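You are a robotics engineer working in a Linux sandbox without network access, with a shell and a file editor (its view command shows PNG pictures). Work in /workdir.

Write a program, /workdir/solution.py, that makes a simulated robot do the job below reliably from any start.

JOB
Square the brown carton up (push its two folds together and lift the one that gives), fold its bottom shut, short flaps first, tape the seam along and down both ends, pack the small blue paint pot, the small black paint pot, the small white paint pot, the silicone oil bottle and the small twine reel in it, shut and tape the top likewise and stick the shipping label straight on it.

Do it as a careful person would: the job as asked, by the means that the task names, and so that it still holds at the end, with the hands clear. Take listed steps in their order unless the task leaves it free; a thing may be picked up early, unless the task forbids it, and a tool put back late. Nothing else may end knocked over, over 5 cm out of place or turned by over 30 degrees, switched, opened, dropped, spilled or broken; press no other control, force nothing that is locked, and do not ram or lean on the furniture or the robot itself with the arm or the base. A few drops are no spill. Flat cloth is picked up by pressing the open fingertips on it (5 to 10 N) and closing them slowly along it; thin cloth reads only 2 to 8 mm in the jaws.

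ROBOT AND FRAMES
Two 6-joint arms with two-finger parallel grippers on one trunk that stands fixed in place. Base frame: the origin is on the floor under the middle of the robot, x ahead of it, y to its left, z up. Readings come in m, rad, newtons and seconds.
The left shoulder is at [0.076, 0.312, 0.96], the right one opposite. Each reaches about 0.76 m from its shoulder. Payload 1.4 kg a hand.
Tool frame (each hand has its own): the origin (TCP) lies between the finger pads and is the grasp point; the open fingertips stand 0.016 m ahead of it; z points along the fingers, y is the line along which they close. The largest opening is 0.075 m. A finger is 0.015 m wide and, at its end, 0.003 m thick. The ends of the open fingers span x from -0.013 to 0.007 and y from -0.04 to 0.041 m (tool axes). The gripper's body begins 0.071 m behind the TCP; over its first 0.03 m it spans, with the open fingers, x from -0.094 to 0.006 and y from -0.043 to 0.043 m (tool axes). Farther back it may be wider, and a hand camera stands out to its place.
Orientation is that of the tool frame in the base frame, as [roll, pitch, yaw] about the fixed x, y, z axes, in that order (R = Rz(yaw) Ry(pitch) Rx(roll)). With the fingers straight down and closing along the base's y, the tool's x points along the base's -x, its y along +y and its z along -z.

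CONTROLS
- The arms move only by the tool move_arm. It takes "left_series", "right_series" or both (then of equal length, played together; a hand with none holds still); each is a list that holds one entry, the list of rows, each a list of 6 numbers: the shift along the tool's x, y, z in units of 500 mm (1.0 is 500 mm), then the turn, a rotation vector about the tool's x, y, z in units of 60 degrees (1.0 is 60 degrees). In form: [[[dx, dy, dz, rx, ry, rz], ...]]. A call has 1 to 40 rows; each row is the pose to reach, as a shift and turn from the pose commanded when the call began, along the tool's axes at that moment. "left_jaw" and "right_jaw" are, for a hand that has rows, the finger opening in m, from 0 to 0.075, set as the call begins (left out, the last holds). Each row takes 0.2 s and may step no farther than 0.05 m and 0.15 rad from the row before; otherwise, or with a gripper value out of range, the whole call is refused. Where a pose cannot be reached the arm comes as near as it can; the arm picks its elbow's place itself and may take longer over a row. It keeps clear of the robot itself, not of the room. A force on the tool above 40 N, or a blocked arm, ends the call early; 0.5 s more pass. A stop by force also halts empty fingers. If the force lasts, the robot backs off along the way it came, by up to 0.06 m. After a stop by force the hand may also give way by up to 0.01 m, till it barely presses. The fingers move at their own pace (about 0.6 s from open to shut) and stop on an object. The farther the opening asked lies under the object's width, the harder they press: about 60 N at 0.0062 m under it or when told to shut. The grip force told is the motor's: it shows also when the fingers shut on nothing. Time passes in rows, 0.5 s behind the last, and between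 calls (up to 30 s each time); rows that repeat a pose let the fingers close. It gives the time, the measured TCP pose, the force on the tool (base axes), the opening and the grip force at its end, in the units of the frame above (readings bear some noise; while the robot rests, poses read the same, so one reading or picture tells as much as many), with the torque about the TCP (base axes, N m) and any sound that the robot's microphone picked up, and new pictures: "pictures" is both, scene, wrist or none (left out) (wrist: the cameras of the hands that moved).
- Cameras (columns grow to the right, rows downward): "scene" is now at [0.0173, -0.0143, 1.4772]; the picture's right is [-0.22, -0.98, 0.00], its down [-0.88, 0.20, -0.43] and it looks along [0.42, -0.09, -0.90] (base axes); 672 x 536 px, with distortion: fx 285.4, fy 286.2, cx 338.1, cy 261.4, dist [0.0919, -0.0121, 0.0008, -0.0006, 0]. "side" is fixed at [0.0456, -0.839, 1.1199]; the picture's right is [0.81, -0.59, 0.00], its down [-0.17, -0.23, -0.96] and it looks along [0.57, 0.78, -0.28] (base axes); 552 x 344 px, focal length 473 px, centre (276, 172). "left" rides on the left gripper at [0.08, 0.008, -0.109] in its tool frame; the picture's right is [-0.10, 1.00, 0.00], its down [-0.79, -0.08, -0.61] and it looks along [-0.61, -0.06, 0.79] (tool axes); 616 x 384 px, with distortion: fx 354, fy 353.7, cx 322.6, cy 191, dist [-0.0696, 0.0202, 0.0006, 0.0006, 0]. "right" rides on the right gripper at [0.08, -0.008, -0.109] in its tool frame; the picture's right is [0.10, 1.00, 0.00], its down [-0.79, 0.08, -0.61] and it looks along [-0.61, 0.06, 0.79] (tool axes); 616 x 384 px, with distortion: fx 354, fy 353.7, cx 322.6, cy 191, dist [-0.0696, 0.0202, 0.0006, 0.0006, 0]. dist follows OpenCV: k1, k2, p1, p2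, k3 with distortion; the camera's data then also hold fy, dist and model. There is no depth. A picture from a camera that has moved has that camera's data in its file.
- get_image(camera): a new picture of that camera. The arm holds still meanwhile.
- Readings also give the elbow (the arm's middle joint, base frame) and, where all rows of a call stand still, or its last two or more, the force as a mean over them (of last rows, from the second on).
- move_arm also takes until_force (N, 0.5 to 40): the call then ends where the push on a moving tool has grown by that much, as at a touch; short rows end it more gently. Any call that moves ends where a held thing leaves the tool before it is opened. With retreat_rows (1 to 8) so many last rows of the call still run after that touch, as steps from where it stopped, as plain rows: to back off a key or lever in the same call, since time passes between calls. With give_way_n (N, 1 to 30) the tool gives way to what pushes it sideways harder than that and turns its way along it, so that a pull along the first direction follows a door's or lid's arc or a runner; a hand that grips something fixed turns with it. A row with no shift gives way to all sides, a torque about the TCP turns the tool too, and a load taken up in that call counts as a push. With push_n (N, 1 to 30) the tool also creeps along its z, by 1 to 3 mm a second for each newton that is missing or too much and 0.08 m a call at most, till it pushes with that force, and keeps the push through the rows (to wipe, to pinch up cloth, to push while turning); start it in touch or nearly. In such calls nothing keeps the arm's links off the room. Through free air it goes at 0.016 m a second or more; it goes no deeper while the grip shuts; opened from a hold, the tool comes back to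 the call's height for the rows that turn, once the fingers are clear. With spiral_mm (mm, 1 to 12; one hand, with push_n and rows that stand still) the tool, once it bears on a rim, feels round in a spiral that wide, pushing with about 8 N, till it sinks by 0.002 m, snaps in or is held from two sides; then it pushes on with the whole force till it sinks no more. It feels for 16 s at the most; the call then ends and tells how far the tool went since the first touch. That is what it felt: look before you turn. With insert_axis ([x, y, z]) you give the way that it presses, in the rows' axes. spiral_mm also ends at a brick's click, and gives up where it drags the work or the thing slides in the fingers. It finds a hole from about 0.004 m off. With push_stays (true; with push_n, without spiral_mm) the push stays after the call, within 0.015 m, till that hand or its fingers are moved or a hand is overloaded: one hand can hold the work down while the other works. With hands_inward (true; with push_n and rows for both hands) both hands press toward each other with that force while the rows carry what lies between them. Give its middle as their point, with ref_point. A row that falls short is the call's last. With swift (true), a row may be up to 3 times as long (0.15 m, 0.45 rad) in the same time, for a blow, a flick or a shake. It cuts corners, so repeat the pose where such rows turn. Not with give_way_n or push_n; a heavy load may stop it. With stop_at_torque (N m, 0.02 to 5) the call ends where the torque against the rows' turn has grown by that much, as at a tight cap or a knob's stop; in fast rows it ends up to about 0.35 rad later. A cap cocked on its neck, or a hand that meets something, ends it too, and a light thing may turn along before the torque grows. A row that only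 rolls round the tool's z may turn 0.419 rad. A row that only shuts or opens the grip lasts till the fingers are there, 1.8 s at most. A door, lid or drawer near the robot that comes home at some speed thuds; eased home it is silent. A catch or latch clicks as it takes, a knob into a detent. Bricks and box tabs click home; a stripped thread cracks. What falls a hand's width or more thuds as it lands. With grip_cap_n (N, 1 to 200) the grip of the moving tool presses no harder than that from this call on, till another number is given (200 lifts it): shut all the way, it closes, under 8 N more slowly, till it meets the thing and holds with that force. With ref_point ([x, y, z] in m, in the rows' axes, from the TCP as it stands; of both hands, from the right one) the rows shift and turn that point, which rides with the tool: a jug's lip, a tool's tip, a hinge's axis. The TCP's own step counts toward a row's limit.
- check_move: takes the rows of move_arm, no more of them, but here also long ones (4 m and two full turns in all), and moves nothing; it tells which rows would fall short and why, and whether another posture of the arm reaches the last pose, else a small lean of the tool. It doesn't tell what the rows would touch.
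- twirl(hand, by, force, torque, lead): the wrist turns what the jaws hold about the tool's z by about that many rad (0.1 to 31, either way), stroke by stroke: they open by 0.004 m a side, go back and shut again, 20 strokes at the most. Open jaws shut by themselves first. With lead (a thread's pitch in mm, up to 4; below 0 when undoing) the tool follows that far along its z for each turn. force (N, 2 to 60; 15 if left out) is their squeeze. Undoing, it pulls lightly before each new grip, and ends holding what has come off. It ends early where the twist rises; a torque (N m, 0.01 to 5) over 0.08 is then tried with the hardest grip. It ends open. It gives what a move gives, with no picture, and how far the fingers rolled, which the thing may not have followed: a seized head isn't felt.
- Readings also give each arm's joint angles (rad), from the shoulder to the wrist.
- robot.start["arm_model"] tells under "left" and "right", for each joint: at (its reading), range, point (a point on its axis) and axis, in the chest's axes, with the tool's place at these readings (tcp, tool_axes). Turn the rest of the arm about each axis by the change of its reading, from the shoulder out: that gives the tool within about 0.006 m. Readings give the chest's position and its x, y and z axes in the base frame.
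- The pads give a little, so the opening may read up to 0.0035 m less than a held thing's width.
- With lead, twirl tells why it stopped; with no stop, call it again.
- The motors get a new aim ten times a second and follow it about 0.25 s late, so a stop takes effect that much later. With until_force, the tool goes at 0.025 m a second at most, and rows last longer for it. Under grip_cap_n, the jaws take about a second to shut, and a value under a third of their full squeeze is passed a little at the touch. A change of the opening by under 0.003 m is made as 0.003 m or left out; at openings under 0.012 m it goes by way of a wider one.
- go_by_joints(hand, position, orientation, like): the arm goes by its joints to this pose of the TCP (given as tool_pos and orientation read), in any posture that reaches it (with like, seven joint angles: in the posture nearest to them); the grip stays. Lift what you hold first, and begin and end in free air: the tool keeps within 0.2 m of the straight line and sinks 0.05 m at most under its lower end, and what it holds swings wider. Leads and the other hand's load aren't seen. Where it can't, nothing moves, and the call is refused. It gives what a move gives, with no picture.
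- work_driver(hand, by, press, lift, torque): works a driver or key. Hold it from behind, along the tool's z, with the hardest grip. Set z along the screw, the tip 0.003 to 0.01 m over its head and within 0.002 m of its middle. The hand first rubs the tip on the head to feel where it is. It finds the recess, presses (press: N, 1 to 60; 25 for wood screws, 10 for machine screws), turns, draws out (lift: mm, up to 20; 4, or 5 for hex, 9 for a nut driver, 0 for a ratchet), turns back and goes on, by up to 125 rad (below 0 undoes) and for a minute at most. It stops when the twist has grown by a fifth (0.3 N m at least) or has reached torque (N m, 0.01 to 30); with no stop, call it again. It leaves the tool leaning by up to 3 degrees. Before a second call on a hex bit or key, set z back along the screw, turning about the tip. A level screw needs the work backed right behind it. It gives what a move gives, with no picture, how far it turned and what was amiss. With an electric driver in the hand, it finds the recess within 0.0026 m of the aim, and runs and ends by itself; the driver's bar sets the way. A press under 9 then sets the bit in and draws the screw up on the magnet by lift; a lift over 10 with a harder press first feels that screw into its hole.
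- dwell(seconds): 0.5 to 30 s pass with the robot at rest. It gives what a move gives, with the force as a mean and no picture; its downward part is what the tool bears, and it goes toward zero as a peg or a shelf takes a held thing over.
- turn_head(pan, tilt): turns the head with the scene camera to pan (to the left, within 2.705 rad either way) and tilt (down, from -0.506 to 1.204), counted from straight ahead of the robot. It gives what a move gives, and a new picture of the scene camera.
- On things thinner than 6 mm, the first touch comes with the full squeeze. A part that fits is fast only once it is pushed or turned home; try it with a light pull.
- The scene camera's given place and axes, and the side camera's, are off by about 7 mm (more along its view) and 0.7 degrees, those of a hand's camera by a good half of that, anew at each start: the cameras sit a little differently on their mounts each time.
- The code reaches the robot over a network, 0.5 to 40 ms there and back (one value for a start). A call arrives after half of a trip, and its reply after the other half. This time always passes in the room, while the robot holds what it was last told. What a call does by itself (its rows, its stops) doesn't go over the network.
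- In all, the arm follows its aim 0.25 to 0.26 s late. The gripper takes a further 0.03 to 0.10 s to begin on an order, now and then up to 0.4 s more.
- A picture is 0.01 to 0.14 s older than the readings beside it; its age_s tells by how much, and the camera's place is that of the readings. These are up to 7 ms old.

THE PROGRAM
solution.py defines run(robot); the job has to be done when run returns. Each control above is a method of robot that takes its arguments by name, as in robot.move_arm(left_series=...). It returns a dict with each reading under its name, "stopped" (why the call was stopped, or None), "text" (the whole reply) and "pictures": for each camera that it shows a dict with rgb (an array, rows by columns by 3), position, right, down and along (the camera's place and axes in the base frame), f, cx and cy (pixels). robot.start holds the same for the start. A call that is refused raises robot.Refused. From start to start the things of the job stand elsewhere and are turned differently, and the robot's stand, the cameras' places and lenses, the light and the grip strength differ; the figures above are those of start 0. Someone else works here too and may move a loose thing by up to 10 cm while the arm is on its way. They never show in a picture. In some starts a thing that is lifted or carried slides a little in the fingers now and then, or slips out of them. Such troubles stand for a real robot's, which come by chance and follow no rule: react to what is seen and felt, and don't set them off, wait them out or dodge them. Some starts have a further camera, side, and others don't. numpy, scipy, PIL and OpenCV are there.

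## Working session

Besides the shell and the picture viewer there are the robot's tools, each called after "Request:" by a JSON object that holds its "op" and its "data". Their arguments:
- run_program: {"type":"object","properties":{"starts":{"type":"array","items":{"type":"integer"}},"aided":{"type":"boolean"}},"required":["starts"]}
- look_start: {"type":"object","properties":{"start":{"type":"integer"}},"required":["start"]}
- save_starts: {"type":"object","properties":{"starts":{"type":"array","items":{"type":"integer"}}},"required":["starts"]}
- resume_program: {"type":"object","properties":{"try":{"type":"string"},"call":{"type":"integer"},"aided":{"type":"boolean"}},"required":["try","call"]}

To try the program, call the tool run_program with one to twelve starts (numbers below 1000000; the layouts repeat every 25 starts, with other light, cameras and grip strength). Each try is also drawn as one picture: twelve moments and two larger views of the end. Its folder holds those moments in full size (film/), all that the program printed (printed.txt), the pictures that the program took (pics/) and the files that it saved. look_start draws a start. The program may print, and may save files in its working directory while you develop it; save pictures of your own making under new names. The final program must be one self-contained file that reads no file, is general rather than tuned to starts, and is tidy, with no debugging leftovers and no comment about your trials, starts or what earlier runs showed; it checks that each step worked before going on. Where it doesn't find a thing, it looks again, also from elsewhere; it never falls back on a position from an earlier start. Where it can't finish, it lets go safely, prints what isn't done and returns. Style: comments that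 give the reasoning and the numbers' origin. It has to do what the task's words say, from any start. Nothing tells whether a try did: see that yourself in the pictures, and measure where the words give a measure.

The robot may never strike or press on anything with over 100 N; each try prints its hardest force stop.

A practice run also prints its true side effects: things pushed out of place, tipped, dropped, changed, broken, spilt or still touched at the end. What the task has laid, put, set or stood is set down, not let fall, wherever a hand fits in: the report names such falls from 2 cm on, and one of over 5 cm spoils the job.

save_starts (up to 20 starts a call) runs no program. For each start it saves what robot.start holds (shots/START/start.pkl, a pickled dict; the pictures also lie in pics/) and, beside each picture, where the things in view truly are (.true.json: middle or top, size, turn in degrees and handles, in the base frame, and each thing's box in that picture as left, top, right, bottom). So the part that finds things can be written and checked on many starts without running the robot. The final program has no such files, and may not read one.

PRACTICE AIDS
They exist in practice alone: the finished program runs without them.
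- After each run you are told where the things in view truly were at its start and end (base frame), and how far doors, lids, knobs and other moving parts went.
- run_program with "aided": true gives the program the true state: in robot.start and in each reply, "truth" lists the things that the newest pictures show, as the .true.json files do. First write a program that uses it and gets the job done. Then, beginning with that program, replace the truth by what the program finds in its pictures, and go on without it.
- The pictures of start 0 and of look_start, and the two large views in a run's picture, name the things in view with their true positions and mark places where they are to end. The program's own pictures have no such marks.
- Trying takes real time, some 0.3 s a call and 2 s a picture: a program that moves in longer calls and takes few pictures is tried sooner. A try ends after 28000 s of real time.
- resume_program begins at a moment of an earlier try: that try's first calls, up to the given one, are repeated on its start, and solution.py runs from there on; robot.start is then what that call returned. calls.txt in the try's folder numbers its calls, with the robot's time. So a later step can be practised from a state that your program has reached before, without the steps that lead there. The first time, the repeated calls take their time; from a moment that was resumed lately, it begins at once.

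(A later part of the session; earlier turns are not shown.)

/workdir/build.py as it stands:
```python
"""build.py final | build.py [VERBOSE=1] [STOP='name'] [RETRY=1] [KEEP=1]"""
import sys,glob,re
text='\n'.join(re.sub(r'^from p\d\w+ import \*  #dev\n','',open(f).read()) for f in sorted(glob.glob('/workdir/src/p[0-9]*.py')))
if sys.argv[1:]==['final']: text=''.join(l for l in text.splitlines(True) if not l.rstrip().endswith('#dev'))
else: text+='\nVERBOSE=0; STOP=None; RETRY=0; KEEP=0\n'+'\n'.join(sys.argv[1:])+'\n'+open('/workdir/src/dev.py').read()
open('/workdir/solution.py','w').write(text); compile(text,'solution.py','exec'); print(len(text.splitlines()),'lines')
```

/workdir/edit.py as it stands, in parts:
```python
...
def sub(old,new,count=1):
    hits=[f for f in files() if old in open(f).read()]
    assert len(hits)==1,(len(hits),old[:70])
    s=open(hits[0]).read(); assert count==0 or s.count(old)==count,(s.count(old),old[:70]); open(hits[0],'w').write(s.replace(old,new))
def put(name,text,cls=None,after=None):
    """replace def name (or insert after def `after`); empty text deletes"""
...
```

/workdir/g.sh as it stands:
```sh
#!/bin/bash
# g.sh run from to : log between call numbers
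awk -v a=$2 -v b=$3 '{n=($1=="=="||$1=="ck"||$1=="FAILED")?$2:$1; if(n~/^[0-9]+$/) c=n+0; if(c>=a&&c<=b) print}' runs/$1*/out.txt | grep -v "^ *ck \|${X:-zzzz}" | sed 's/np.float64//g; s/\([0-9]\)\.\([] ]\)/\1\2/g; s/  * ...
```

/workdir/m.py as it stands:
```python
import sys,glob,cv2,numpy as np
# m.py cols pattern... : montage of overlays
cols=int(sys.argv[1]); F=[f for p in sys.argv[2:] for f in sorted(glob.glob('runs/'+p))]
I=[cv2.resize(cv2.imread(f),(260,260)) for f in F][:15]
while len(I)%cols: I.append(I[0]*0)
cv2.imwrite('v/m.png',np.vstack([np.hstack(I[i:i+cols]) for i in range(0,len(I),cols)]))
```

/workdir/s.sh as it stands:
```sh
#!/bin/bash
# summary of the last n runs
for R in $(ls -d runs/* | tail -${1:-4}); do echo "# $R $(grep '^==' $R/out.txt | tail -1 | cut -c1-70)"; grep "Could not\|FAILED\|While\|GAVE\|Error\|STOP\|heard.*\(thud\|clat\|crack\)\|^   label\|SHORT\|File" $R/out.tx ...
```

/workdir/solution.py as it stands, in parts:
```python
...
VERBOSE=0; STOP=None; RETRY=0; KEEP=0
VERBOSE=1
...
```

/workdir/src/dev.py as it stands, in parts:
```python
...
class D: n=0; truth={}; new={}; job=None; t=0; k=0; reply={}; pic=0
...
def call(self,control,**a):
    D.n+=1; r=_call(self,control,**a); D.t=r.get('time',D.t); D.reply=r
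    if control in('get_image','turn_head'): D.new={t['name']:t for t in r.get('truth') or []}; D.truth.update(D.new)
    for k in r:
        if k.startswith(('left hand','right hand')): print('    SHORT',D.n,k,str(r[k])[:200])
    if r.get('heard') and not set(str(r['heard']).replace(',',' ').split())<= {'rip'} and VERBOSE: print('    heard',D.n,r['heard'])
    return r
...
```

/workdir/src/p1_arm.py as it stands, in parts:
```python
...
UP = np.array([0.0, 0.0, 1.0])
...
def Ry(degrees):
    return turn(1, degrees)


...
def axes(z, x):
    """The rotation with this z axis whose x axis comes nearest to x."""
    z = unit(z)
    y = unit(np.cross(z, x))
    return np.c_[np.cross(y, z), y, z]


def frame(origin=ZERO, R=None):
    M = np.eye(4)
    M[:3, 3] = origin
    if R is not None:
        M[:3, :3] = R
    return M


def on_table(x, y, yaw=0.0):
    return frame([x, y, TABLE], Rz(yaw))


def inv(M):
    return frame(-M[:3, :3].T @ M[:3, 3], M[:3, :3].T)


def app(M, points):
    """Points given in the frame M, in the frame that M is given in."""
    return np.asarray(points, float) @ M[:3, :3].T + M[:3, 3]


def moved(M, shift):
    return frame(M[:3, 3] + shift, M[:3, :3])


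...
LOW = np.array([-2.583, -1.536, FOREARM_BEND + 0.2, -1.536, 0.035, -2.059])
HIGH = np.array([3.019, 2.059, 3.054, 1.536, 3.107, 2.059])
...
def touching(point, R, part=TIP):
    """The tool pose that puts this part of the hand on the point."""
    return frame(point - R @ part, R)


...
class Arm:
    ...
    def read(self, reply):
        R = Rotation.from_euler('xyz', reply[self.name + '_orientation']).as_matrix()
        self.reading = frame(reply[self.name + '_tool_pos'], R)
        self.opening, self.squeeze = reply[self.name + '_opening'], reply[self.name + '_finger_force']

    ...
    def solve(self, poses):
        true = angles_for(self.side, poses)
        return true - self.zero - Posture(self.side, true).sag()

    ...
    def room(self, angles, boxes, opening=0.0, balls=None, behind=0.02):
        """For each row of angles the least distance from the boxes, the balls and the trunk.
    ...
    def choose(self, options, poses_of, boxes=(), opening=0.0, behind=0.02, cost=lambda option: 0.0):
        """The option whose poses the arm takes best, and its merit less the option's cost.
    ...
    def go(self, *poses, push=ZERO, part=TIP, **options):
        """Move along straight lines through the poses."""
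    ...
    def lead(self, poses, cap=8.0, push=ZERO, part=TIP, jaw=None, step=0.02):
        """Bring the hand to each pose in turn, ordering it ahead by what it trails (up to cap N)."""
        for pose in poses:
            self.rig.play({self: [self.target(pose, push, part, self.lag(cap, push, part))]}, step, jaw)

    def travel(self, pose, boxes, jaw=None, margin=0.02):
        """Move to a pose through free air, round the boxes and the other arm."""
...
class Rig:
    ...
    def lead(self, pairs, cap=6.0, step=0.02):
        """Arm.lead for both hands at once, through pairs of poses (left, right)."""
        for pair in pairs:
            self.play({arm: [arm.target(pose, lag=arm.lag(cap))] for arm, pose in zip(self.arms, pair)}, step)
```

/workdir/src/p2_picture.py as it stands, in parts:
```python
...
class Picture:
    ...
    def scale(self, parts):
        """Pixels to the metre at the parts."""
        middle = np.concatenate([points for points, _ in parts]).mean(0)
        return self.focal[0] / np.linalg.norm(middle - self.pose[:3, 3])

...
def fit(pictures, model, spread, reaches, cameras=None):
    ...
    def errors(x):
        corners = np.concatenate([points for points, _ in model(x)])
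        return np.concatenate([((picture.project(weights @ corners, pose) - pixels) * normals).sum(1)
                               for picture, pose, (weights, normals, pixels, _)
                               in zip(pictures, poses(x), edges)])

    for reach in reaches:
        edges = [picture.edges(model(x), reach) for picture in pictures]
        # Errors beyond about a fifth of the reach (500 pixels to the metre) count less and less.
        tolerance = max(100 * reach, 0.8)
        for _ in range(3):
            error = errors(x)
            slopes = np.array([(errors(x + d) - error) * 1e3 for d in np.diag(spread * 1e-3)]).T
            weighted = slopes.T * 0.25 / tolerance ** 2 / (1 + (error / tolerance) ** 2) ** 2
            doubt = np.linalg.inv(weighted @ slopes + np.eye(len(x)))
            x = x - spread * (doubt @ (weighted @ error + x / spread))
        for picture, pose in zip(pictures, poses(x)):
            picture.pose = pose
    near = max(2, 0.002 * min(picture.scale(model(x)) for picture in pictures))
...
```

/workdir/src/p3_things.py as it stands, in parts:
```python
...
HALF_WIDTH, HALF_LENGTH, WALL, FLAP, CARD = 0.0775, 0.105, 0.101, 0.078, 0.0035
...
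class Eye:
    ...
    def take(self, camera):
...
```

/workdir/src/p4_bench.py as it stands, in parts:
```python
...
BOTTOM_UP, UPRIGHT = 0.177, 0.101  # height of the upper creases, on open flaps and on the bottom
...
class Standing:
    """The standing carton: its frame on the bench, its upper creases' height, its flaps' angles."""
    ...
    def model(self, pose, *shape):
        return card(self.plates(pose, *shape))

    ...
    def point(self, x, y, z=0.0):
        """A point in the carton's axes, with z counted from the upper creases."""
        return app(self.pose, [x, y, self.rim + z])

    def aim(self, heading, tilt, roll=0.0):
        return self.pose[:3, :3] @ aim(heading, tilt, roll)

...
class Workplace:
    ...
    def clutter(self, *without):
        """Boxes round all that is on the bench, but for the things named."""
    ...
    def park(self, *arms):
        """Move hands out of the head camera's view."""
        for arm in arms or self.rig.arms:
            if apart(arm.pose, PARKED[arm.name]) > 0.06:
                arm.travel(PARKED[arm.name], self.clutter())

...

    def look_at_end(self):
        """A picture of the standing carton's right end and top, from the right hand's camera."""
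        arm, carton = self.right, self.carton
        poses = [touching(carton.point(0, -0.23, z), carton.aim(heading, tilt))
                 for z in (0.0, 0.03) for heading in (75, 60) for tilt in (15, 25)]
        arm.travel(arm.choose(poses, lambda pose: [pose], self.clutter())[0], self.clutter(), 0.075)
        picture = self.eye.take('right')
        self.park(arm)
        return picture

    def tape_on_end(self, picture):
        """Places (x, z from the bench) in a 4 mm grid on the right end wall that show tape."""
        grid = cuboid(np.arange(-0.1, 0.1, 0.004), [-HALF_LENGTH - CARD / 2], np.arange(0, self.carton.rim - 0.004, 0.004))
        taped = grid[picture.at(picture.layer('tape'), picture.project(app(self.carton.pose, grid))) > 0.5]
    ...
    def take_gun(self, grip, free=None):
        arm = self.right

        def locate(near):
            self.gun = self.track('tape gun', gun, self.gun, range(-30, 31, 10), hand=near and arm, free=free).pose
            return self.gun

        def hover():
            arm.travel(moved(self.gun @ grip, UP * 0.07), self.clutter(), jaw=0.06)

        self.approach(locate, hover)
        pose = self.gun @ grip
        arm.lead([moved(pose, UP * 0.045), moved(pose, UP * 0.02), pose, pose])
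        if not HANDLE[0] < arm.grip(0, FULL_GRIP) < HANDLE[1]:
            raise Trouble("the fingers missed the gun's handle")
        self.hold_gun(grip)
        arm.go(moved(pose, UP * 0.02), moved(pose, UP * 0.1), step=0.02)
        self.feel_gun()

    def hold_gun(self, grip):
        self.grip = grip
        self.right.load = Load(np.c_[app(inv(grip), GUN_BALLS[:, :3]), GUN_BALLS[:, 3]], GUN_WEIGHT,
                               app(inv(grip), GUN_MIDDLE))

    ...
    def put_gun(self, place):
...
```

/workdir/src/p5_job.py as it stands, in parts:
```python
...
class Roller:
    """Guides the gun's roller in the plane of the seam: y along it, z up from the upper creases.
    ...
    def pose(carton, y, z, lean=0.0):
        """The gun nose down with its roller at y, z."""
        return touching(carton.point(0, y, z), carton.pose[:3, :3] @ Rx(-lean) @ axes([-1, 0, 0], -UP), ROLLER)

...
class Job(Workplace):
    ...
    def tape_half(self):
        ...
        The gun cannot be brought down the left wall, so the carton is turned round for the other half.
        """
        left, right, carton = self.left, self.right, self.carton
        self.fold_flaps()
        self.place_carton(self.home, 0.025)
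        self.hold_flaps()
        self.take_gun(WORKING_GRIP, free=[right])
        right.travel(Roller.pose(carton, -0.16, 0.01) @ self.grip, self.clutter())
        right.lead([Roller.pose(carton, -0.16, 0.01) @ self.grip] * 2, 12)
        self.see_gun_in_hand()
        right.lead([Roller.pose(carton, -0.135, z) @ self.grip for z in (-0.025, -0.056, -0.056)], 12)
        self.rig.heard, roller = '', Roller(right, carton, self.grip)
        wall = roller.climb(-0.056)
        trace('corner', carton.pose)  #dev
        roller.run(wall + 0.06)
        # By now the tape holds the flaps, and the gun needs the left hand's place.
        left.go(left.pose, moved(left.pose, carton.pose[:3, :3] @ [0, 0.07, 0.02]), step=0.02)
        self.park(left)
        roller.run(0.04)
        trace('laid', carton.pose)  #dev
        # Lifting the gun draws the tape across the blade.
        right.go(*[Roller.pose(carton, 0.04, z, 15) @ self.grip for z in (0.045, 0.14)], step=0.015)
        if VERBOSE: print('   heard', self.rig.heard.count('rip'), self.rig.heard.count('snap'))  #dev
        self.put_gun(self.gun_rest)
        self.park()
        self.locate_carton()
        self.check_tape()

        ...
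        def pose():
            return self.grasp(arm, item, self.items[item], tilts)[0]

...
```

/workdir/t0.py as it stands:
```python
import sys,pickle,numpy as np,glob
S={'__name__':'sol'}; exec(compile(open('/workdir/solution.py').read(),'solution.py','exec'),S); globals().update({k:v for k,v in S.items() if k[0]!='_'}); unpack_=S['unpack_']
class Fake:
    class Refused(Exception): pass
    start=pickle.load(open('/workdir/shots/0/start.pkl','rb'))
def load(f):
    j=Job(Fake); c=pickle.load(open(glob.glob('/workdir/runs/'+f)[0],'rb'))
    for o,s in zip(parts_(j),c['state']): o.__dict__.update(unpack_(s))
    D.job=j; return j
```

```bash
cd /workdir; ./s.sh 4
```

```text
# runs/100_start26 == 245 t384 (369s) tape the first half of the bottom seam
Could not tape the first half of the bottom seam: the tape does not run down the end.
FAILED 328 ['tape_half:1917', 'check_tape:1924']
Could not tape the first half of the bottom seam: the tape does not run down the end.
FAILED 402 ['tape_half:1917', 'check_tape:1924']
    heard 429 thud
    DEV 429 right 146mm 63deg [ 0.27 -0.22  0.2  -0.36 -0.17 -0.72] 29 STOP
Could not tape the first half of the bottom seam: a move was stopped in row 20 (right hand): the held thing left the tool; the commanded pose is now the measured one.
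FAILED 429 ['tape_half:1898', 'travel:457', 'play:508']
Could not tape the first half of the bottom seam: the tape gun is not to be seen.
FAILED 455 ['tape_half:1897', 'take_gun:1355', 'approach:1206', 'locate:1349', 'track:1202', 'find:1191']
GAVE UP
# runs/100_start29 == 173 t348 (330s) fold the bottom flaps
Could not square the carton up: the carton is not square.
FAILED 119 ['square_up:1636']
    STOP 128 ['left', 'right'] stopped in row 3 (left hand): the arm was blocked (hand on something outside); the command
    DEV 128 left 124mm 22deg [-0.01  0.09  0.06  0.24 -0.02  0.06] 3 STOP
    DEV 128 right 10mm 1deg [ 0.    0.03 -0.03  0.02 -0.   -0.01] 3 STOP
Could not square the carton up: a move was stopped in row 3 (left hand): the arm was blocked (hand on something outside); the commanded pose is now the measured one.
FAILED 128 ['square_up:1631', 'push_folds:1608', 'lead:536', 'play:508']
Could not fold the bottom flaps: a flap does not go down.
FAILED 307 ['fold_flaps:1854', 'fold_near_flap:1827', 'fold:1793']
Could not fold the bottom flaps: the flap has slipped past the fingers.
FAILED 352 ['fold_flaps:1854', '<lambda>:1848', 'crease_flap:1777']
Could not fold the bottom flaps: the flap has slipped past the fingers.
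FAILED 386 ['fold_flaps:1854', '<lambda>:1848', 'crease_flap:1777']
Could not fold the bottom flaps: the left arm finds no way to [ 0.23 -0.3   0.9 ].
# runs/100_start30 == 481 t740 (699s) tape the second half of the bottom seam
Could not tape the second half of the bottom seam: the tape does not run down the end.
FAILED 546 ['tape_half:1917', 'check_tape:1924']
Could not tape the second half of the bottom seam: the roller has run off the top.
FAILED 594 ['tape_half:1905', 'run:1499']
Could not tape the second half of the bottom seam: the roller has run off the top.
FAILED 654 ['tape_half:1905', 'run:1499']
Could not tape the second half of the bottom seam: the gun is not as expected in the hand.
FAILED 695 ['tape_half:1900', 'see_gun_in_hand:1382']
GAVE UP
# runs/100_start32 == 342 t535 (512s) tape the first half of the bottom seam
    STOP 247 ['left'] stopped in row 2 (left hand): the arm was blocked (hand on something outside); the command
    DEV 247 left 161mm 26deg [-0.03  0.16  0.07  0.2   0.14  0.01] 2 STOP
Could not fold the bottom flaps: a move was stopped in row 2 (left hand): the arm was blocked (hand on something outside); the commanded pose is now the measured one.
FAILED 247 ['fold_flaps:1854', 'fold_near_flap:1827', 'fold:1790', 'lead:442', 'play:508']
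Could not fold the bottom flaps: the flap has slipped past the fingers.
FAILED 324 ['fold_flaps:1854', '<lambda>:1848', 'crease_flap:1777']
    SHORT 328 left hand out of reach, approached as far as the arm can row 4 (row 4: joint 4 at its end (1 is at the shoulder); short by 0.007 m and 0.0 rad)
Could not tape the first half of the bottom seam: the carton is not to be seen.
FAILED 420 ['tape_half:1895', 'place_carton:2394', 'place_carton:2169', 'locate_carton:1230', 'track:1202', 'find:1191']
Could not tape the first half of the bottom seam: the carton is not to be seen.
FAILED 440 ['tape_half:1894', 'fold_flaps:1853', 'place_carton:2394', 'place_carton:2169', 'locate_carton:1230', 'track:1202', 'find:1191']
Could not tape the first half of the bottom seam: the carton is not to be seen.
FAILED 449 ['take_stock:2290', 'see_flaps:1268', 'locate_carton:1230', 'track:1202', 'find:1191']
Could not tape the first half of the bottom seam: the carton is not to be seen.
```

```bash
cd /workdir; W=420 X=" C \[" ./g.sh 100_start26 200 345 | sed 's/lb=9. *//; s/rb=9. *//; s/lw=8. *//'; python3 m.py 4 '100_start26/o032*' '100_start26/o040*' '100_start30/o054*' '100_start30/o042*'
```

```text
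 201 C [0.463 -0.208] -5 [88 0 96 -8 95] 0.98 0.91 0.8 e 
 202 C [0.463 -0.208] -5 [88 1 96 -8 95] 0.98 0.91 0.8 e 
 way 2 (50, 90, -0.08) [0.292 0.151]
 203 C [0.463 -0.208] -5 [88 1 96 -8 95] 0.98 0.91 0.8 e 
 205 C [0.463 -0.208] -5 [88 1 96 -8 95] 0.96 0.90 0.7 e [-8 -7] bb=-8 fb=-1 
 210 bent 2.2 r [39 -69 227] o4 F[0 0 5]
 211 C [0.466 -0.204] -6 [88 1 96 45 95] 1.00 0.92 0.6 e [-8 -6] bb=44 fb=-1 bt=3
 221 half l [-42 38 237] o0 F[-4 0 6] r [39 -74 222] o5 F[1 1 5]
 222 C [0.474 -0.21] -11 [89 30 96 45 95] 0.98 0.74 1.5 e [-9 -9] bb=47 fb=32 lw=90
 224 more l [-44 45 201] o0 F[-6 2 7] r [37 -67 222] o5 F[2 -0 5]
 229 down l [-18 38 189] o0 F[-4 0 12] r [45 -69 219] o5 F[4 0 4]
 232 C [0.478 -0.21] -12 [89 50 96 45 95] 0.98 0.88 0.9 e [-11 -6] bb=49 fb=47 lw=90
 lost 233 ['right'] 
 238 far r [29 -70 188] o3 F[1 3 6]
 243 left r [13 -70 288] o33 F[-1 0 -0]
 245 C [0.487 -0.209] -15 [87 52 96 40 95] 1.00 0.94 0.8 e 
== 245 t384 (369s) tape the first half of the bottom seam
 246 C [0.487 -0.209] -15 [87 54 96 40 95] 1.00 0.94 0.8 e 
 247 C [0.487 -0.209] -15 [87 55 95 40 95] 1.00 0.94 0.8 e 
 250 C [0.487 -0.209] -15 [87 56 95 40 95] 1.00 0.94 0.8 e [-8 -7] bb=42 fb=47 
 253 wrung l [15 114 142] o0 F[0 7 0] r [22 -120 152] o0 F[-0 -6 0]
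 257 C [0.466 -0.225] 5 [88 52 95 41 95] 1.00 0.95 0.7 e 
 258 C [0.466 -0.224] 5 [88 51 95 41 95] 1.00 0.95 0.7 e 
 260 C [0.466 -0.225] 5 [88 51 95 41 95] 1.00 0.86 0.7 e [-8 -7] bb=42 fb=47 
 268 held l [5 61 191] o44 F[-2 3 7]
 269 C [0.465 -0.223] 6 [88 90 90 90 90] 1.00 0.80 0.7 e [-6 -7] bb=88 fb=89 
 270 see tape gun [0.284 -0.73] 5 1.00 0.84 1.2 e 
 272 UNSURE tape gun [0.284 -0.731] 6 0.88 0.80 10.0 e [-7 -7 0] 0 
 273 see tape gun [0.284 -0.732] 6 0.99 0.74 2.1 e [-7 -8 0] 0 
 284 held [-6 0 -3] [-0.3 -2.2 -0.3] 0.74 roller moved [7 0 6] ('e', array([0., -7., -6]), array([-2., -10., -6]))
(1 -7 -127 -62) (1 -4 -129 -62) (1 -5 -128 -63) (1 6 -129 -45r) (1 5 -128 -38) (1 4 -128 -28) (1 3 -128 -21) (1 2 -127 -13r) (1 2 -127 -8) (0 6 -127 -3) (0 5 -127 16) (0 -3 -123 22) (0 -2 -112 25) (0 0 -105 28) (-1 -7 -102 11r) (-1 -3 -103 13) 303 corner l [6 60 189] o44 F[0 3 8] r [19 -133 396] o22 F[-0 0 2]
(-1 4 -100 13) (-1 6 -84 14r) (-1 6 -65 14r) (-1 4 -45 15r) (-1 4 -41 15) (-1 3 -27 16r) (-1 2 -11 16r) (-1 2 -1 16r) (-1 2 10 16) (-1 3 29 16r) (-1 2 37 16r) 316 laid r [24 62 400] o22 F[-1 -1 5]
 heard 317 snap
 heard 11 1
 325 C [0.466 -0.223] 6 [88 90 90 89 90] 0.97 0.92 0.5 e 
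 end 107 [-0.004 -0.107 0.056] [0.076 -0.107 0.172] [0.012 -0.107 0.14]
Could not tape the first half of the bottom seam: the tape does not run down the end.
FAILED 328 ['tape_half:1917', 'check_tape:1924']
 331 C [0.466 -0.223] 6 [88 90 90 88 90] 0.97 0.92 0.5 e 
 flaps [90 90 88 90] bb=90 fb=90 ft=1
 336 C [0.466 -0.223] 6 [88 90 90 87 90] 0.98 0.92 0.5 e 
 337 C [0.466 -0.223] 6 [88 90 90 87 90] 0.99 0.92 0.5 e 
 339 C [0.465 -0.223] 6 [88 90 90 87 90] 0.99 0.83 0.7 e [-7 -7] bb=90 fb=90 
 343 held l [3 64 189] o44 F[2 2 12]
 344 C [0.465 -0.223] 6 [88 90 90 90 90] 0.95 0.78 0.7 e [-7 -7] bb=90 fb=90 ft=2 
 345 see tape gun [0.277 -0.726] 4 0.98 0.85 1.2 e 
```

View /workdir/v/m.png

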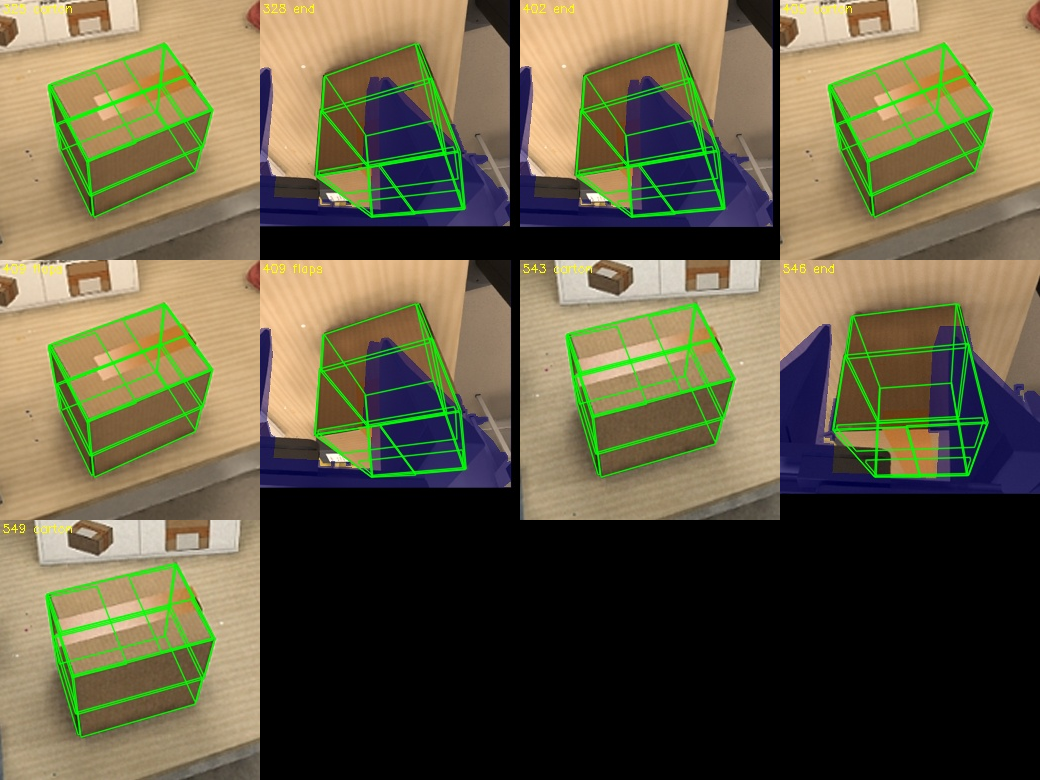

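```bash
cd /workdir; python3 - <<'EOF'
import cv2,glob,numpy as np
def last(d,cam): return sorted(glob.glob(f'runs/{d}/pics/*_{cam}.png'))
for d in ('100_start26','100_start30'): print([f[-14:] for f in last(d,'right')][-12:], [f[-14:] for f in last(d,'side')][-3:], sorted(glob.glob(f'runs/{d}/film/*'))[-3:])
EOF
W=520 X=" C \[" ./g.sh 100_start30 480 700 | sed 's/lb=9. *//; s/rb=9. *//; s/lw=8. *//' | grep -v "tape gun"
```

```text
['/044_right.png', '/052_right.png', '/299_right.png', '/311_right.png', '/356_right.png', '/363_right.png', '/376_right.png', '/388_right.png', '/431_right.png', '/438_right.png', '/451_right.png', '/469_right.png'] ['s/000_side.png'] ['runs/100_start26/film/09_705s.png', 'runs/100_start26/film/10_709s.png', 'runs/100_start26/film/11_722s.png']
['/525_right.png', '/536_right.png', '/578_right.png', '/585_right.png', '/598_right.png', '/610_right.png', '/645_right.png', '/658_right.png', '/670_right.png', '/705_right.png', '/718_right.png', '/729_right.png'] ['s/000_side.png'] ['runs/100_start30/film/09_1037s.png', 'runs/100_start30/film/10_1048s.png', 'runs/100_start30/film/11_1093s.png']
 481 C [0.461 -0.224] 176 [89 88 90 89 90] 1.00 0.82 0.5 e 
== 481 t740 (699s) tape the second half of the bottom seam
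 482 C [0.46 -0.224] -5 [89 88 90 86 90] 1.00 0.83 0.5 e 
 483 C [0.461 -0.224] -5 [89 88 90 86 90] 0.99 0.82 0.5 e 
 485 C [0.46 -0.224] -4 [89 88 90 86 90] 0.98 0.76 0.6 e [-7 -4] bb=90 fb=90 
 489 held l [2 65 189] o44 F[1 2 11]
 490 C [0.46 -0.224] -4 [88 90 90 90 90] 0.99 0.75 0.6 e [-6 -4] bb=90 fb=90 bt=1
 504 held [0 0 -1] [-0 2 -0.2] 0.41 roller moved [-8 0 0] ('e', array([5., -0., -5]), array([-10., -2., -5]))
(1 -7 -123 -62) (1 -5 -122 -58) (1 -3 -122 -58) (1 4 -121 -43) (1 3 -120 -37) (1 2 -118 -26) (1 1 -117 -18r) (1 2 -117 -13) (1 2 -117 -6) (0 2 -114 -4) (0 4 -116 15) (0 -4 -112 20) (0 -1 -101 26) (-1 -5 -100 11r) (-1 -2 -101 13) 522 corner l [3 68 187] o44 F[-0 1 9] r [18 -131 404] o22 F[0 -1 0]
(-1 -1 -101 13) (-1 0 -102 13) (-1 -4 -39 15r) (-1 -2 -38 15) (-1 3 -38 15) (-1 2 -24 15r) (-1 2 3 15r) (-1 1 17 16r) (-1 1 25 16) (-1 0 41 16r) 534 laid r [19 65 407] o22 F[-1 -2 1]
 heard 535 snap
 heard 7 1
 543 C [0.465 -0.221] -2 [89 90 90 89 90] 0.97 0.80 0.5 e 
 end 73 [-0.076 -0.107 0.012] [0.076 -0.107 0.172] [0.004 -0.107 0.164]
Could not tape the second half of the bottom seam: the tape does not run down the end.
FAILED 546 ['tape_half:1917', 'check_tape:1924']
 549 C [0.465 -0.221] -2 [89 90 90 86 90] 0.96 0.80 0.5 e 
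 flaps [90 90 90 90] bb=90 fb=90 ft=1 
 554 C [0.466 -0.221] -2 [89 90 90 89 90] 0.98 0.80 0.6 e 
 555 C [0.465 -0.221] -2 [89 90 90 86 90] 0.97 0.80 0.5 e 
 557 C [0.465 -0.221] -1 [88 90 90 86 90] 0.96 0.74 0.7 e [-7 -4] bb=90 fb=90 
 561 held l [4 65 187] o44 F[1 1 11]
 562 C [0.464 -0.221] -2 [88 90 90 90 90] 0.95 0.73 0.7 e [-8 -4] bb=90 fb=90 
 577 held [-1 1 -0] [-0.3 -2.5 0] 0.44 roller moved [9 1 1] ('e', array([8., 0., 2]), array([-11., -0., -0]))
(1 -2 -122 -58) (1 -3 -121 -59) (1 -3 -120 -59) (1 -1 -120 -50) (1 1 -119 -39) (1 3 -119 -25) (1 3 -119 -18) (1 2 -118 -12) (0 1 -113 -9) (0 6 -118 15) (0 -2 -115 22) (0 -1 -102 25) (-1 -19 -113 -1r) (-1 -32 -114 -14) 594 corner l [4 66 187] o44 F[1 2 11] r [8 -141 373] o22 F[0 -2 -3]
Could not tape the second half of the bottom seam: the roller has run off the top.
FAILED 594 ['tape_half:1905', 'run:1499']
 heard 600 snap
 608 C [0.467 -0.22] -1 [89 90 90 89 90] 0.97 0.80 0.5 e 
 flaps [90 90 90 90] bb=90 fb=90 
 613 C [0.467 -0.22] -1 [89 90 90 89 90] 0.97 0.80 0.5 e 
 614 C [0.467 -0.22] -1 [89 90 90 88 90] 0.97 0.80 0.5 e 
 616 C [0.466 -0.22] -1 [88 90 90 88 90] 0.96 0.74 0.7 e [-8 -4] bb=90 fb=90 
 620 held l [3 66 187] o44 F[2 2 11]
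 621 C [0.465 -0.22] -1 [88 90 90 90 90] 0.96 0.72 0.6 e [-8 -4] bb=90 fb=90 
 636 held [1 1 1] [-0.4 -3.5 -0] 0.54 roller moved [14 2 -0] ('e', array([8., -0., -1]), array([-8., -1., -2]))
(1 -6 -121 -60) (1 -5 -120 -60) (1 -3 -120 -60) (1 6 -119 -44) (1 6 -118 -35) (1 3 -118 -27) (1 -1 -117 -18) (1 -1 -117 -13) (1 -1 -116 -4) (0 0 -113 -4) (0 6 -116 16) (0 -5 -112 21) (0 0 -100 27) (-1 -8 -108 9) (-1 -40 -113 -20) 654 corner l [5 68 187] o44 F[-0 2 10] r [4 -139 366] o22 F[1 -2 -3]
Could not tape the second half of the bottom seam: the roller has run off the top.
FAILED 654 ['tape_half:1905', 'run:1499']
 668 C [0.469 -0.218] 0 [88 90 90 89 90] 0.97 0.80 0.5 e 
 flaps [90 90 89 90] bb=90 fb=90 
 673 C [0.469 -0.218] 0 [88 90 90 86 90] 0.97 0.80 0.5 e 
 674 C [0.469 -0.218] 1 [88 90 90 84 90] 0.99 0.80 0.5 e 
 676 C [0.468 -0.218] 1 [88 90 90 84 90] 0.98 0.73 0.7 e [-7 -4] bb=90 fb=90 
 680 held l [2 64 188] o44 F[1 1 10]
 681 C [0.468 -0.217] 1 [88 90 90 90 90] 0.96 0.71 0.7 e [-8 -4] bb=90 fb=90 
 695 held [-0 1 0] [-0.2 0.3 -0.1] 0.39 roller moved [-1 0 0] ('e', array([9., 0., -3]), array([-10., -1., -4]))
Could not tape the second half of the bottom seam: the gun is not as expected in the hand.
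FAILED 695 ['tape_half:1900', 'see_gun_in_hand:1382']
GAVE UP
```

```bash
cd /workdir; grep -h " held \[" runs/100_start30/out.txt runs/100_start26/out.txt | cut -c1-150; python3 m.py 4 '100_start30/o0504*' '100_start30/o0577*' '100_start30/o0695*' '100_start26/o0284*'
```

```text
   414 held [ 1.  0. -4.] [-0.1  0.4 -0.6] 0.61 roller moved [-6. -2. -1.] ('e', array([-1.,  1., -3.]), array([-8., -2., -3.]))
   504 held [ 0.  0. -1.] [-0.   2.  -0.2] 0.41 roller moved [-8.  0.  0.] ('e', array([ 5., -0., -5.]), array([-10.,  -2.,  -5.]))
   577 held [-1.  1. -0.] [-0.3 -2.5  0. ] 0.44 roller moved [9. 1. 1.] ('e', array([8., 0., 2.]), array([-11.,  -0.,  -0.]))
   636 held [1. 1. 1.] [-0.4 -3.5 -0. ] 0.54 roller moved [14.  2. -0.] ('e', array([ 8., -0., -1.]), array([-8., -1., -2.]))
   695 held [-0.  1.  0.] [-0.2  0.3 -0.1] 0.39 roller moved [-1.  0.  0.] ('e', array([ 9.,  0., -3.]), array([-10.,  -1.,  -4.]))
   284 held [-6.  0. -3.] [-0.3 -2.2 -0.3] 0.74 roller moved [7. 0. 6.] ('e', array([ 0., -7., -6.]), array([ -2., -10.,  -6.]))
   359 held [-6.  0. -3.] [-0.3 -1.3 -0.1] 0.78 roller moved [4. 0. 7.] ('e', array([-1., -8., -4.]), array([ -2., -10.,  -4.]))
```

View /workdir/v/m.png

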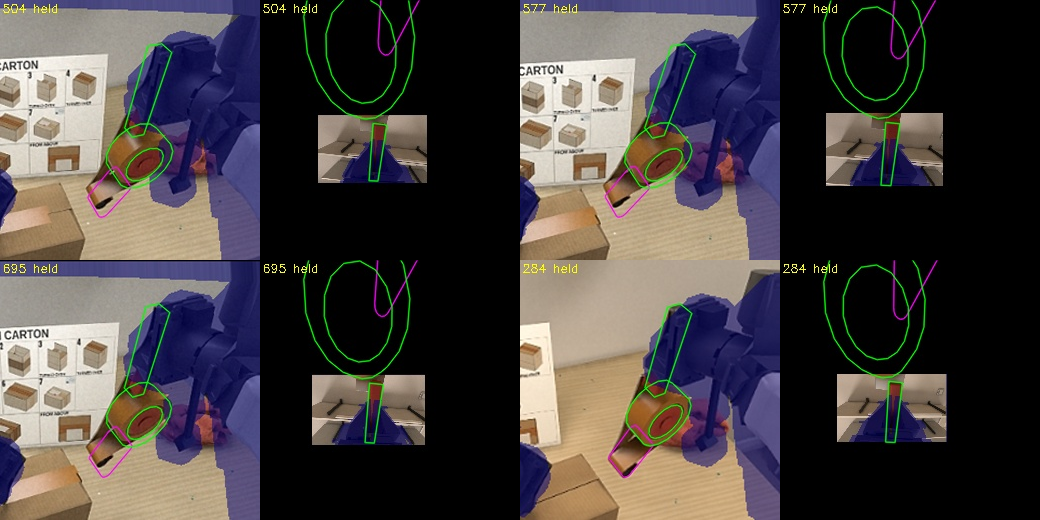

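```bash
cd /workdir; grep "tape gun" runs/100_start30/out.txt | grep "e \[" | cut -c1-120; grep "rest" runs/100_start30/out.txt | cut -c1-60;  python3 m.py 6 '100_start30/o040[0-4]*' '100_start30/o049[1-4]*' '100_start30/o056[3-6]*'; grep -h '"red tape gun"' -A0 runs/100_start30/pics/*.true.json 2>/dev/null | head -2; ls runs/100_start30/pics | head -5
```

```text
   41 see tape gun [ 0.402 -0.618] -2 0.83 0.66 0.6 e [-7. -7.  0.] -1 
   55 see tape gun [ 0.215 -0.744] 0 0.99 0.79 1.5 e [-12.  -0.   0.] -1 
   402 UNSURE tape gun [ 0.214 -0.742] 0 0.06 0.33 7.2 e [-13.   2.   0.] -1 
   403 see tape gun [ 0.215 -0.743] 0 0.97 0.68 3.4 e [-12.   1.   0.] -1 
   493 see tape gun [ 0.225 -0.753] 0 0.81 0.82 0.3 e [-9. -6.  0.] 0 
   565 UNSURE tape gun [ 0.221 -0.753] -1 0.05 0.35 7.5 e [-14.   2.   0.] -1 
   566 see tape gun [ 0.222 -0.753] -1 0.95 0.69 3.3 e [-13.   2.   0.] -1 
   624 UNSURE tape gun [ 0.228 -0.75 ] 1 0.05 0.30 7.2 e [-13.   3.   0.] 0 
   625 see tape gun [ 0.229 -0.751] 0 0.96 0.70 3.2 e [-12.   2.   0.] -1 
   684 see tape gun [ 0.236 -0.759] 2 0.81 0.81 0.3 e [-11.  -6.   0.] 0 
  rest [ 0.22 -0.75] 0 flat [ 0.49 -0.18] 0 ((-60, 42, 90), 
== 458 t667 (646s) turn the carton round for the rest of the
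000_left.json
000_left.png
000_right.json
000_right.png
000_scene.json
```

View /workdir/v/m.png

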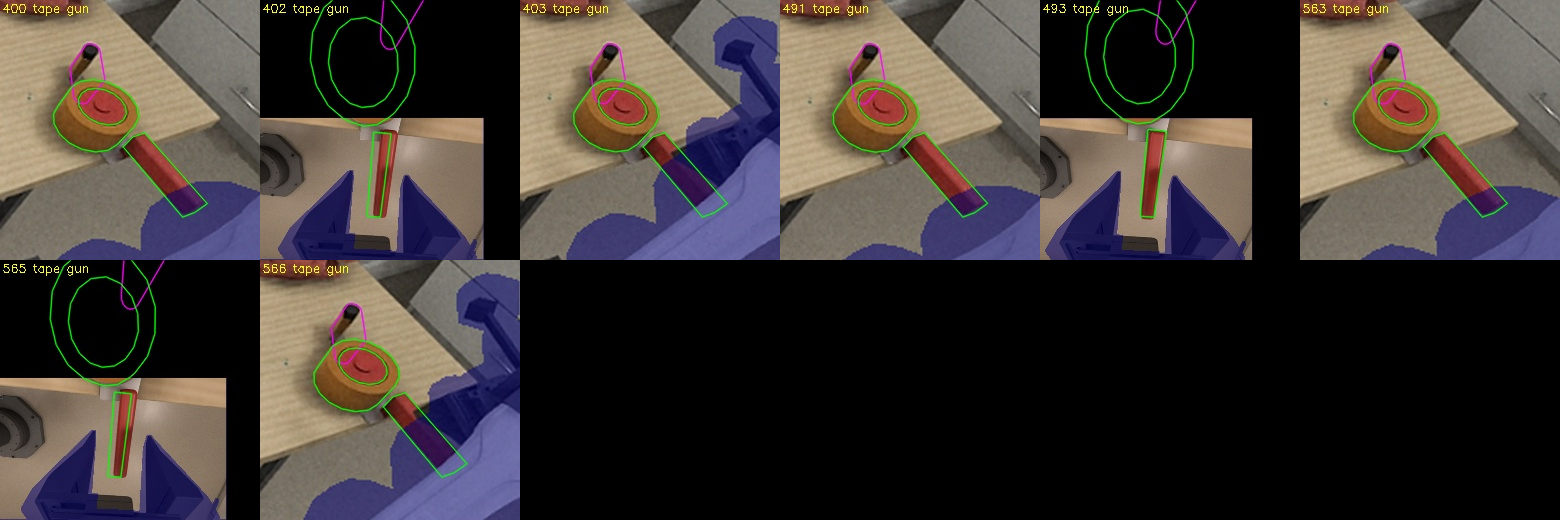

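```bash
cd /workdir; cat > /tmp/e.py <<'EOF'
from edit import *
sub("""        # Errors beyond about a fifth of the reach (500 pixels to the metre) count less and less.
        tolerance = max(100 * reach, 0.8)
""","""        # Errors beyond a fifth of the reach count less and less.
        tolerance = np.concatenate([np.full(len(found[0]), np.clip(reach * picture.scale(model(x)) / 5, 0.8, 10))
                                    for picture, found in zip(pictures, edges)])
""")
put('look_at_end','''
    def look_at_end(self):
        """A picture of the standing carton's right end and top, from the right hand's camera."""
        arm, carton = self.right, self.carton
        # The camera sees this place, in tool axes, from 0.3 m and just clear of the fingertips.
        in_view = np.array([-0.05, 0, 0.16])
        poses = [touching(carton.point(0, -HALF_LENGTH, -0.03), carton.aim(heading, tilt), in_view)
                 for heading in (80, 70, 60, 50) for tilt in (38, 30, 22)]
        arm.travel(arm.choose(poses, lambda pose: [pose], self.clutter())[0], self.clutter(), 0.075)
        picture = self.eye.take('right')
        self.park(arm)
        return picture
''')
sub("""        self.hold_gun(grip)
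        arm.go(moved(pose, UP * 0.02), moved(pose, UP * 0.1), step=0.02)
""","""        self.hold_gun(grip)
        trace_gun('grip')  #dev
        arm.go(moved(pose, UP * 0.02), moved(pose, UP * 0.1), step=0.02)
        trace_gun('lifted')  #dev
""")
sub("""        right.lead([Roller.pose(carton, -0.16, 0.01) @ self.grip] * 2, 12)
""","""        trace_gun('there')  #dev
        right.lead([Roller.pose(carton, -0.16, 0.01) @ self.grip] * 2, 12)
""")
sub("""        self.put_gun(self.gun_rest)
        self.park()
""","""        trace_gun('cut')  #dev
        self.put_gun(self.gun_rest)
        self.park()
""")
open('src/dev.py','a').write('''def trace_gun(tag):
    if VERBOSE<2: return
    j=D.job; j.rig.call('get_image',camera='scene'); v=D.new.get('red tape gun')
    if not v: j.rig.call('get_image',camera='right'); v=D.new.get('red tape gun')
    if v:
        G=inv(j.right.pose@inv(j.grip)); a,b=app(G,v['handles'][0]),app(G,v['centre']); print('   gun',D.n,tag,(a*1000).round(),(b*1000).round(),'droop',round(np.degrees(np.arctan2(a[2]-b[2],0.093)),1),'o',round(j.right.opening*1000,1),'N',j.right.squeeze,'t',round(D.t))
''')
EOF
PYTHONPATH=. python /tmp/e.py && python build.py VERBOSE=2 "STOP='turn the carton over'"; python - <<'EOF'
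exec(open('t0.py').read())
j=load('100_start30/ck0481.pkl'); arm=j.right
for rim in (BOTTOM_UP,UPRIGHT):
  for hx in (0.44,0.46,0.48):
    out=[]
    for gx in (0.02,0.035,0.05):
      for tilt in (15,25,5):
        c=Standing(on_table(hx,-0.225,4),rim,90); g=frame([gx,0,-0.002],axes(Ry(-tilt)@-UP,[1,0,0]))
        P=[Roller.pose(c,y,z,np.interp(y,[-0.11,-0.05,0.04],[0,2,15]))@g for y,z in ((-0.16,0.01),(-0.125,-0.056),(-0.11,0.02),(-0.05,0.015),(0.04,0.015),(0.04,0.14))]
        q=arm.solve(P); m=np.minimum(q-LOW,HIGH-q).min(0); out.append(f'{gx}/{tilt}: j{m.argmin()} {m.min():.2f} r{arm.room(q,[]).min():.2f}')
    print(rim,hx,' | '.join(out))
EOF
```

```text
2438 lines
0.177 0.44 0.02/15: j2 0.79 r0.13 | 0.02/25: j2 0.32 r0.14 | 0.02/5: j2 0.63 r0.13 | 0.035/15: j2 0.76 r0.13 | 0.035/25: j2 0.51 r0.14 | 0.035/5: j2 0.58 r0.12 | 0.05/15: j2 0.71 r0.13 | 0.05/25: j3 0.64 r0.14 | 0.05/5: j2 0.54 r0.12
0.177 0.46 0.02/15: j2 0.73 r0.14 | 0.02/25: j2 0.22 r0.14 | 0.02/5: j2 0.69 r0.13 | 0.035/15: j2 0.82 r0.14 | 0.035/25: j2 0.43 r0.14 | 0.035/5: j2 0.64 r0.13 | 0.05/15: j2 0.77 r0.14 | 0.05/25: j2 0.58 r0.15 | 0.05/5: j2 0.60 r0.13
0.177 0.48 0.02/15: j2 0.67 r0.15 | 0.02/25: j2 0.05 r0.14 | 0.02/5: j2 0.75 r0.14 | 0.035/15: j2 0.79 r0.15 | 0.035/25: j2 0.32 r0.14 | 0.035/5: j2 0.70 r0.14 | 0.05/15: j2 0.83 r0.15 | 0.05/25: j2 0.50 r0.15 | 0.05/5: j2 0.66 r0.14
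0.101 0.44 0.02/15: j2 0.57 r0.13 | 0.02/25: j2 0.74 r0.14 | 0.02/5: j2 0.41 r0.10 | 0.035/15: j2 0.53 r0.12 | 0.035/25: j2 0.70 r0.14 | 0.035/5: j2 0.38 r0.09 | 0.05/15: j2 0.49 r0.11 | 0.05/25: j2 0.66 r0.14 | 0.05/5: j2 0.35 r0.09
0.101 0.46 0.02/15: j2 0.63 r0.14 | 0.02/25: j2 0.81 r0.15 | 0.02/5: j2 0.48 r0.11 | 0.035/15: j2 0.59 r0.14 | 0.035/25: j2 0.76 r0.15 | 0.035/5: j2 0.45 r0.11 | 0.05/15: j2 0.56 r0.13 | 0.05/25: j2 0.72 r0.15 | 0.05/5: j2 0.42 r0.11
0.101 0.48 0.02/15: j2 0.70 r0.15 | 0.02/25: j2 0.85 r0.15 | 0.02/5: j2 0.55 r0.13 | 0.035/15: j2 0.66 r0.15 | 0.035/25: j2 0.83 r0.15 | 0.035/5: j2 0.52 r0.13 | 0.05/15: j2 0.63 r0.15 | 0.05/25: j2 0.79 r0.15 | 0.05/5: j3 0.49 r0.13
```

Request:
{"op": "resume_program", "data": {"try": "100_start30", "call": 481, "aided": true}}

```text
start 30: the program ran to its end; ended at 771 s after 27 calls; force stops 0; side effects: pk carton back bottom is still touched; pk gun is still touched; picture: runs/101_start30/film.png
truly, at the start (base frame, m): brown carton middle [0.443, -0.266, 0.742], turned -87.0 degrees; small blue paint pot middle [0.355, 0.064, 0.776], turned 73.0 degrees; brown carton inside top [0.398, -0.268, 0.821], turned -87.0 degrees; small black paint pot middle [0.368, 0.141, 0.776], turned 81.0 degrees; small white paint pot middle [0.381, 0.218, 0.776], turned 89.0 degrees; silicone oil bottle middle [0.44, 0.084, 0.783], turned 81.0 degrees; small twine reel middle [0.454, 0.173, 0.772], turned -99.0 degrees; shipping label middle [0.616, 0.057, 0.815], turned -97.0 degrees; brown carton left bottom flap middle [0.355, -0.243, 0.748], turned to 0.0 degrees (shut 90.0, open 0.0); brown carton front bottom flap middle [0.353, -0.271, 0.742], turned to 0.0 degrees (shut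 90.0, open 0.0); brown carton left wall middle [0.441, -0.238, 0.748], turned to 2.0 degrees (shut 90.0, open 0.0); brown carton left top flap middle [0.527, -0.233, 0.748], turned to 0.0 degrees (shut 90.0, open 0.0); brown carton front top flap middle [0.533, -0.261, 0.742], turned to 0.0 degrees (shut 90.0, open 0.0); brown carton back bottom flap middle [0.362, -0.426, 0.751], turned to 0.0 degrees (shut 90.0, open 0.0); brown carton back wall middle [0.452, -0.421, 0.751], turned to 178.0 degrees (shut 90.0, open 0.0); brown carton right bottom flap middle [0.367, -0.453, 0.744], turned to -0.0 degrees (shut 90.0, open 0.0)
truly, at the end (base frame, m): small blue paint pot middle [0.355, 0.064, 0.776], turned 73.0 degrees; brown carton inside top [0.466, -0.223, 0.914], turned 86.0 degrees; small black paint pot middle [0.368, 0.141, 0.776], turned 81.0 degrees; small white paint pot middle [0.381, 0.218, 0.776], turned 89.0 degrees; silicone oil bottle middle [0.44, 0.084, 0.783], turned 81.0 degrees; small twine reel middle [0.454, 0.173, 0.772], turned -99.0 degrees; shipping label middle [0.616, 0.057, 0.815], turned -97.0 degrees; brown carton right bottom flap middle [0.469, -0.152, 0.91], turned to 98.0 degrees (shut 90.0, open 0.0); brown carton right wall middle [0.473, -0.114, 0.869], turned to 87.5 degrees (shut 90.0, open 0.0); brown carton back bottom flap middle [0.427, -0.214, 0.92], turned to 90.1 degrees (shut 90.0, open 0.0); brown carton front bottom flap middle [0.506, -0.226, 0.919], turned to 90.4 degrees (shut 90.0, open 0.0); red tape gun middle [0.456, -0.431, 1.074], turned -5.0 degrees; brown carton back wall middle [0.388, -0.212, 0.869], turned to 92.5 degrees (shut 90.0, open 0.0); brown carton left bottom flap middle [0.464, -0.288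, 0.911], turned to 97.4 degrees (shut 90.0, open 0.0); brown carton right top flap middle [0.474, -0.114, 0.783], turned to -0.0 degrees (shut 90.0, open 0.0); brown carton back top flap middle [0.388, -0.212, 0.779], turned to 1.1 degrees (shut 90.0, open 0.0)
truly, parts that move: brown carton left bottom flap turns from 90 (shut) to 0 (open) degrees: 0 at the start, 0 to 172 on the way, 97.4 at the end; brown carton front bottom flap turns from 90 (shut) to 0 (open) degrees: 0 at the start, -10.1 to 90.5 on the way, 90.4 at the end; brown carton left wall turns from 90 (shut) to 0 (open) degrees: 2 at the start, 2 to 135 on the way, 87.5 at the end; brown carton left top flap turns from 90 (shut) to 0 (open) degrees: 0 at the start, 0 to 0.7 on the way, 0.5 at the end; brown carton front top flap turns from 90 (shut) to 0 (open) degrees: 0 at the start, -0.7 to 2.3 on the way, 1.2 at the end; brown carton back bottom flap turns from 90 (shut) to 0 (open) degrees: 0 at the start, -17.5 to 90.1 on the way, 90.1 at the end; brown carton back wall turns from 90 (shut) to 0 (open) degrees: 178 at the start, 45 to 178 on the way, 92.5 at the end; brown carton right bottom flap turns from 90 (shut) to 0 (open) degrees: -0 at the start, -0 to 172 on the way, 98 at the end
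```

```bash
cd /workdir; W=200 X=" C \[" ./g.sh 101 480 700 | sed 's/lb=9. *//; s/rb=9. *//; s/lw=8. *//' | grep -v "^("
```

```text
== 481 t740 (0s) tape the second half of the bottom seam
 482 C [0.46 -0.224] -5 [89 88 90 86 90] 0.99 0.82 0.5 e 
 483 C [0.461 -0.224] -5 [89 88 90 86 90] 0.99 0.82 0.5 e 
 485 C [0.46 -0.224] -4 [89 88 90 86 90] 0.98 0.76 0.6 e [-7 -4] bb=90 fb=90 
 490 held l [3 65 188] o44 F[2 2 12] bb=90 fb=90 c[0.545 -0.228 0.869] t90
 491 C [0.46 -0.224] -4 [89 90 90 90 90] 0.99 0.75 0.6 e [-7 -4] bb=90 fb=90 
 492 see tape gun [0.222 -0.747] 0 0.99 0.81 1.3 e 
 494 see tape gun [0.225 -0.754] 0 0.86 0.81 0.5 e [-9 -7 0] 0 
 gun 500 grip [9 8 3] [103 24 3] droop 0.1 o 21.7 N 51.7 t 760
 gun 502 lifted [13 5 8] [105 23 -7] droop 8.9 o 21.6 N 51.9 t 763
 gun 504 there [-3 -1 8] [88 16 -11] droop 11.9 o 21.6 N 52.0 t 770
 508 held [1 1 1] [-0.2 -2.4 -0.1] 0.39 roller moved [9 0 -1] ('e', array([8., -2., -4]), array([-8., -2., -6]))
Could not tape the second half of the bottom seam: the gun is not as expected in the hand.
FAILED 508 ['tape_half:1906', 'see_gun_in_hand:1387']
GAVE UP
```

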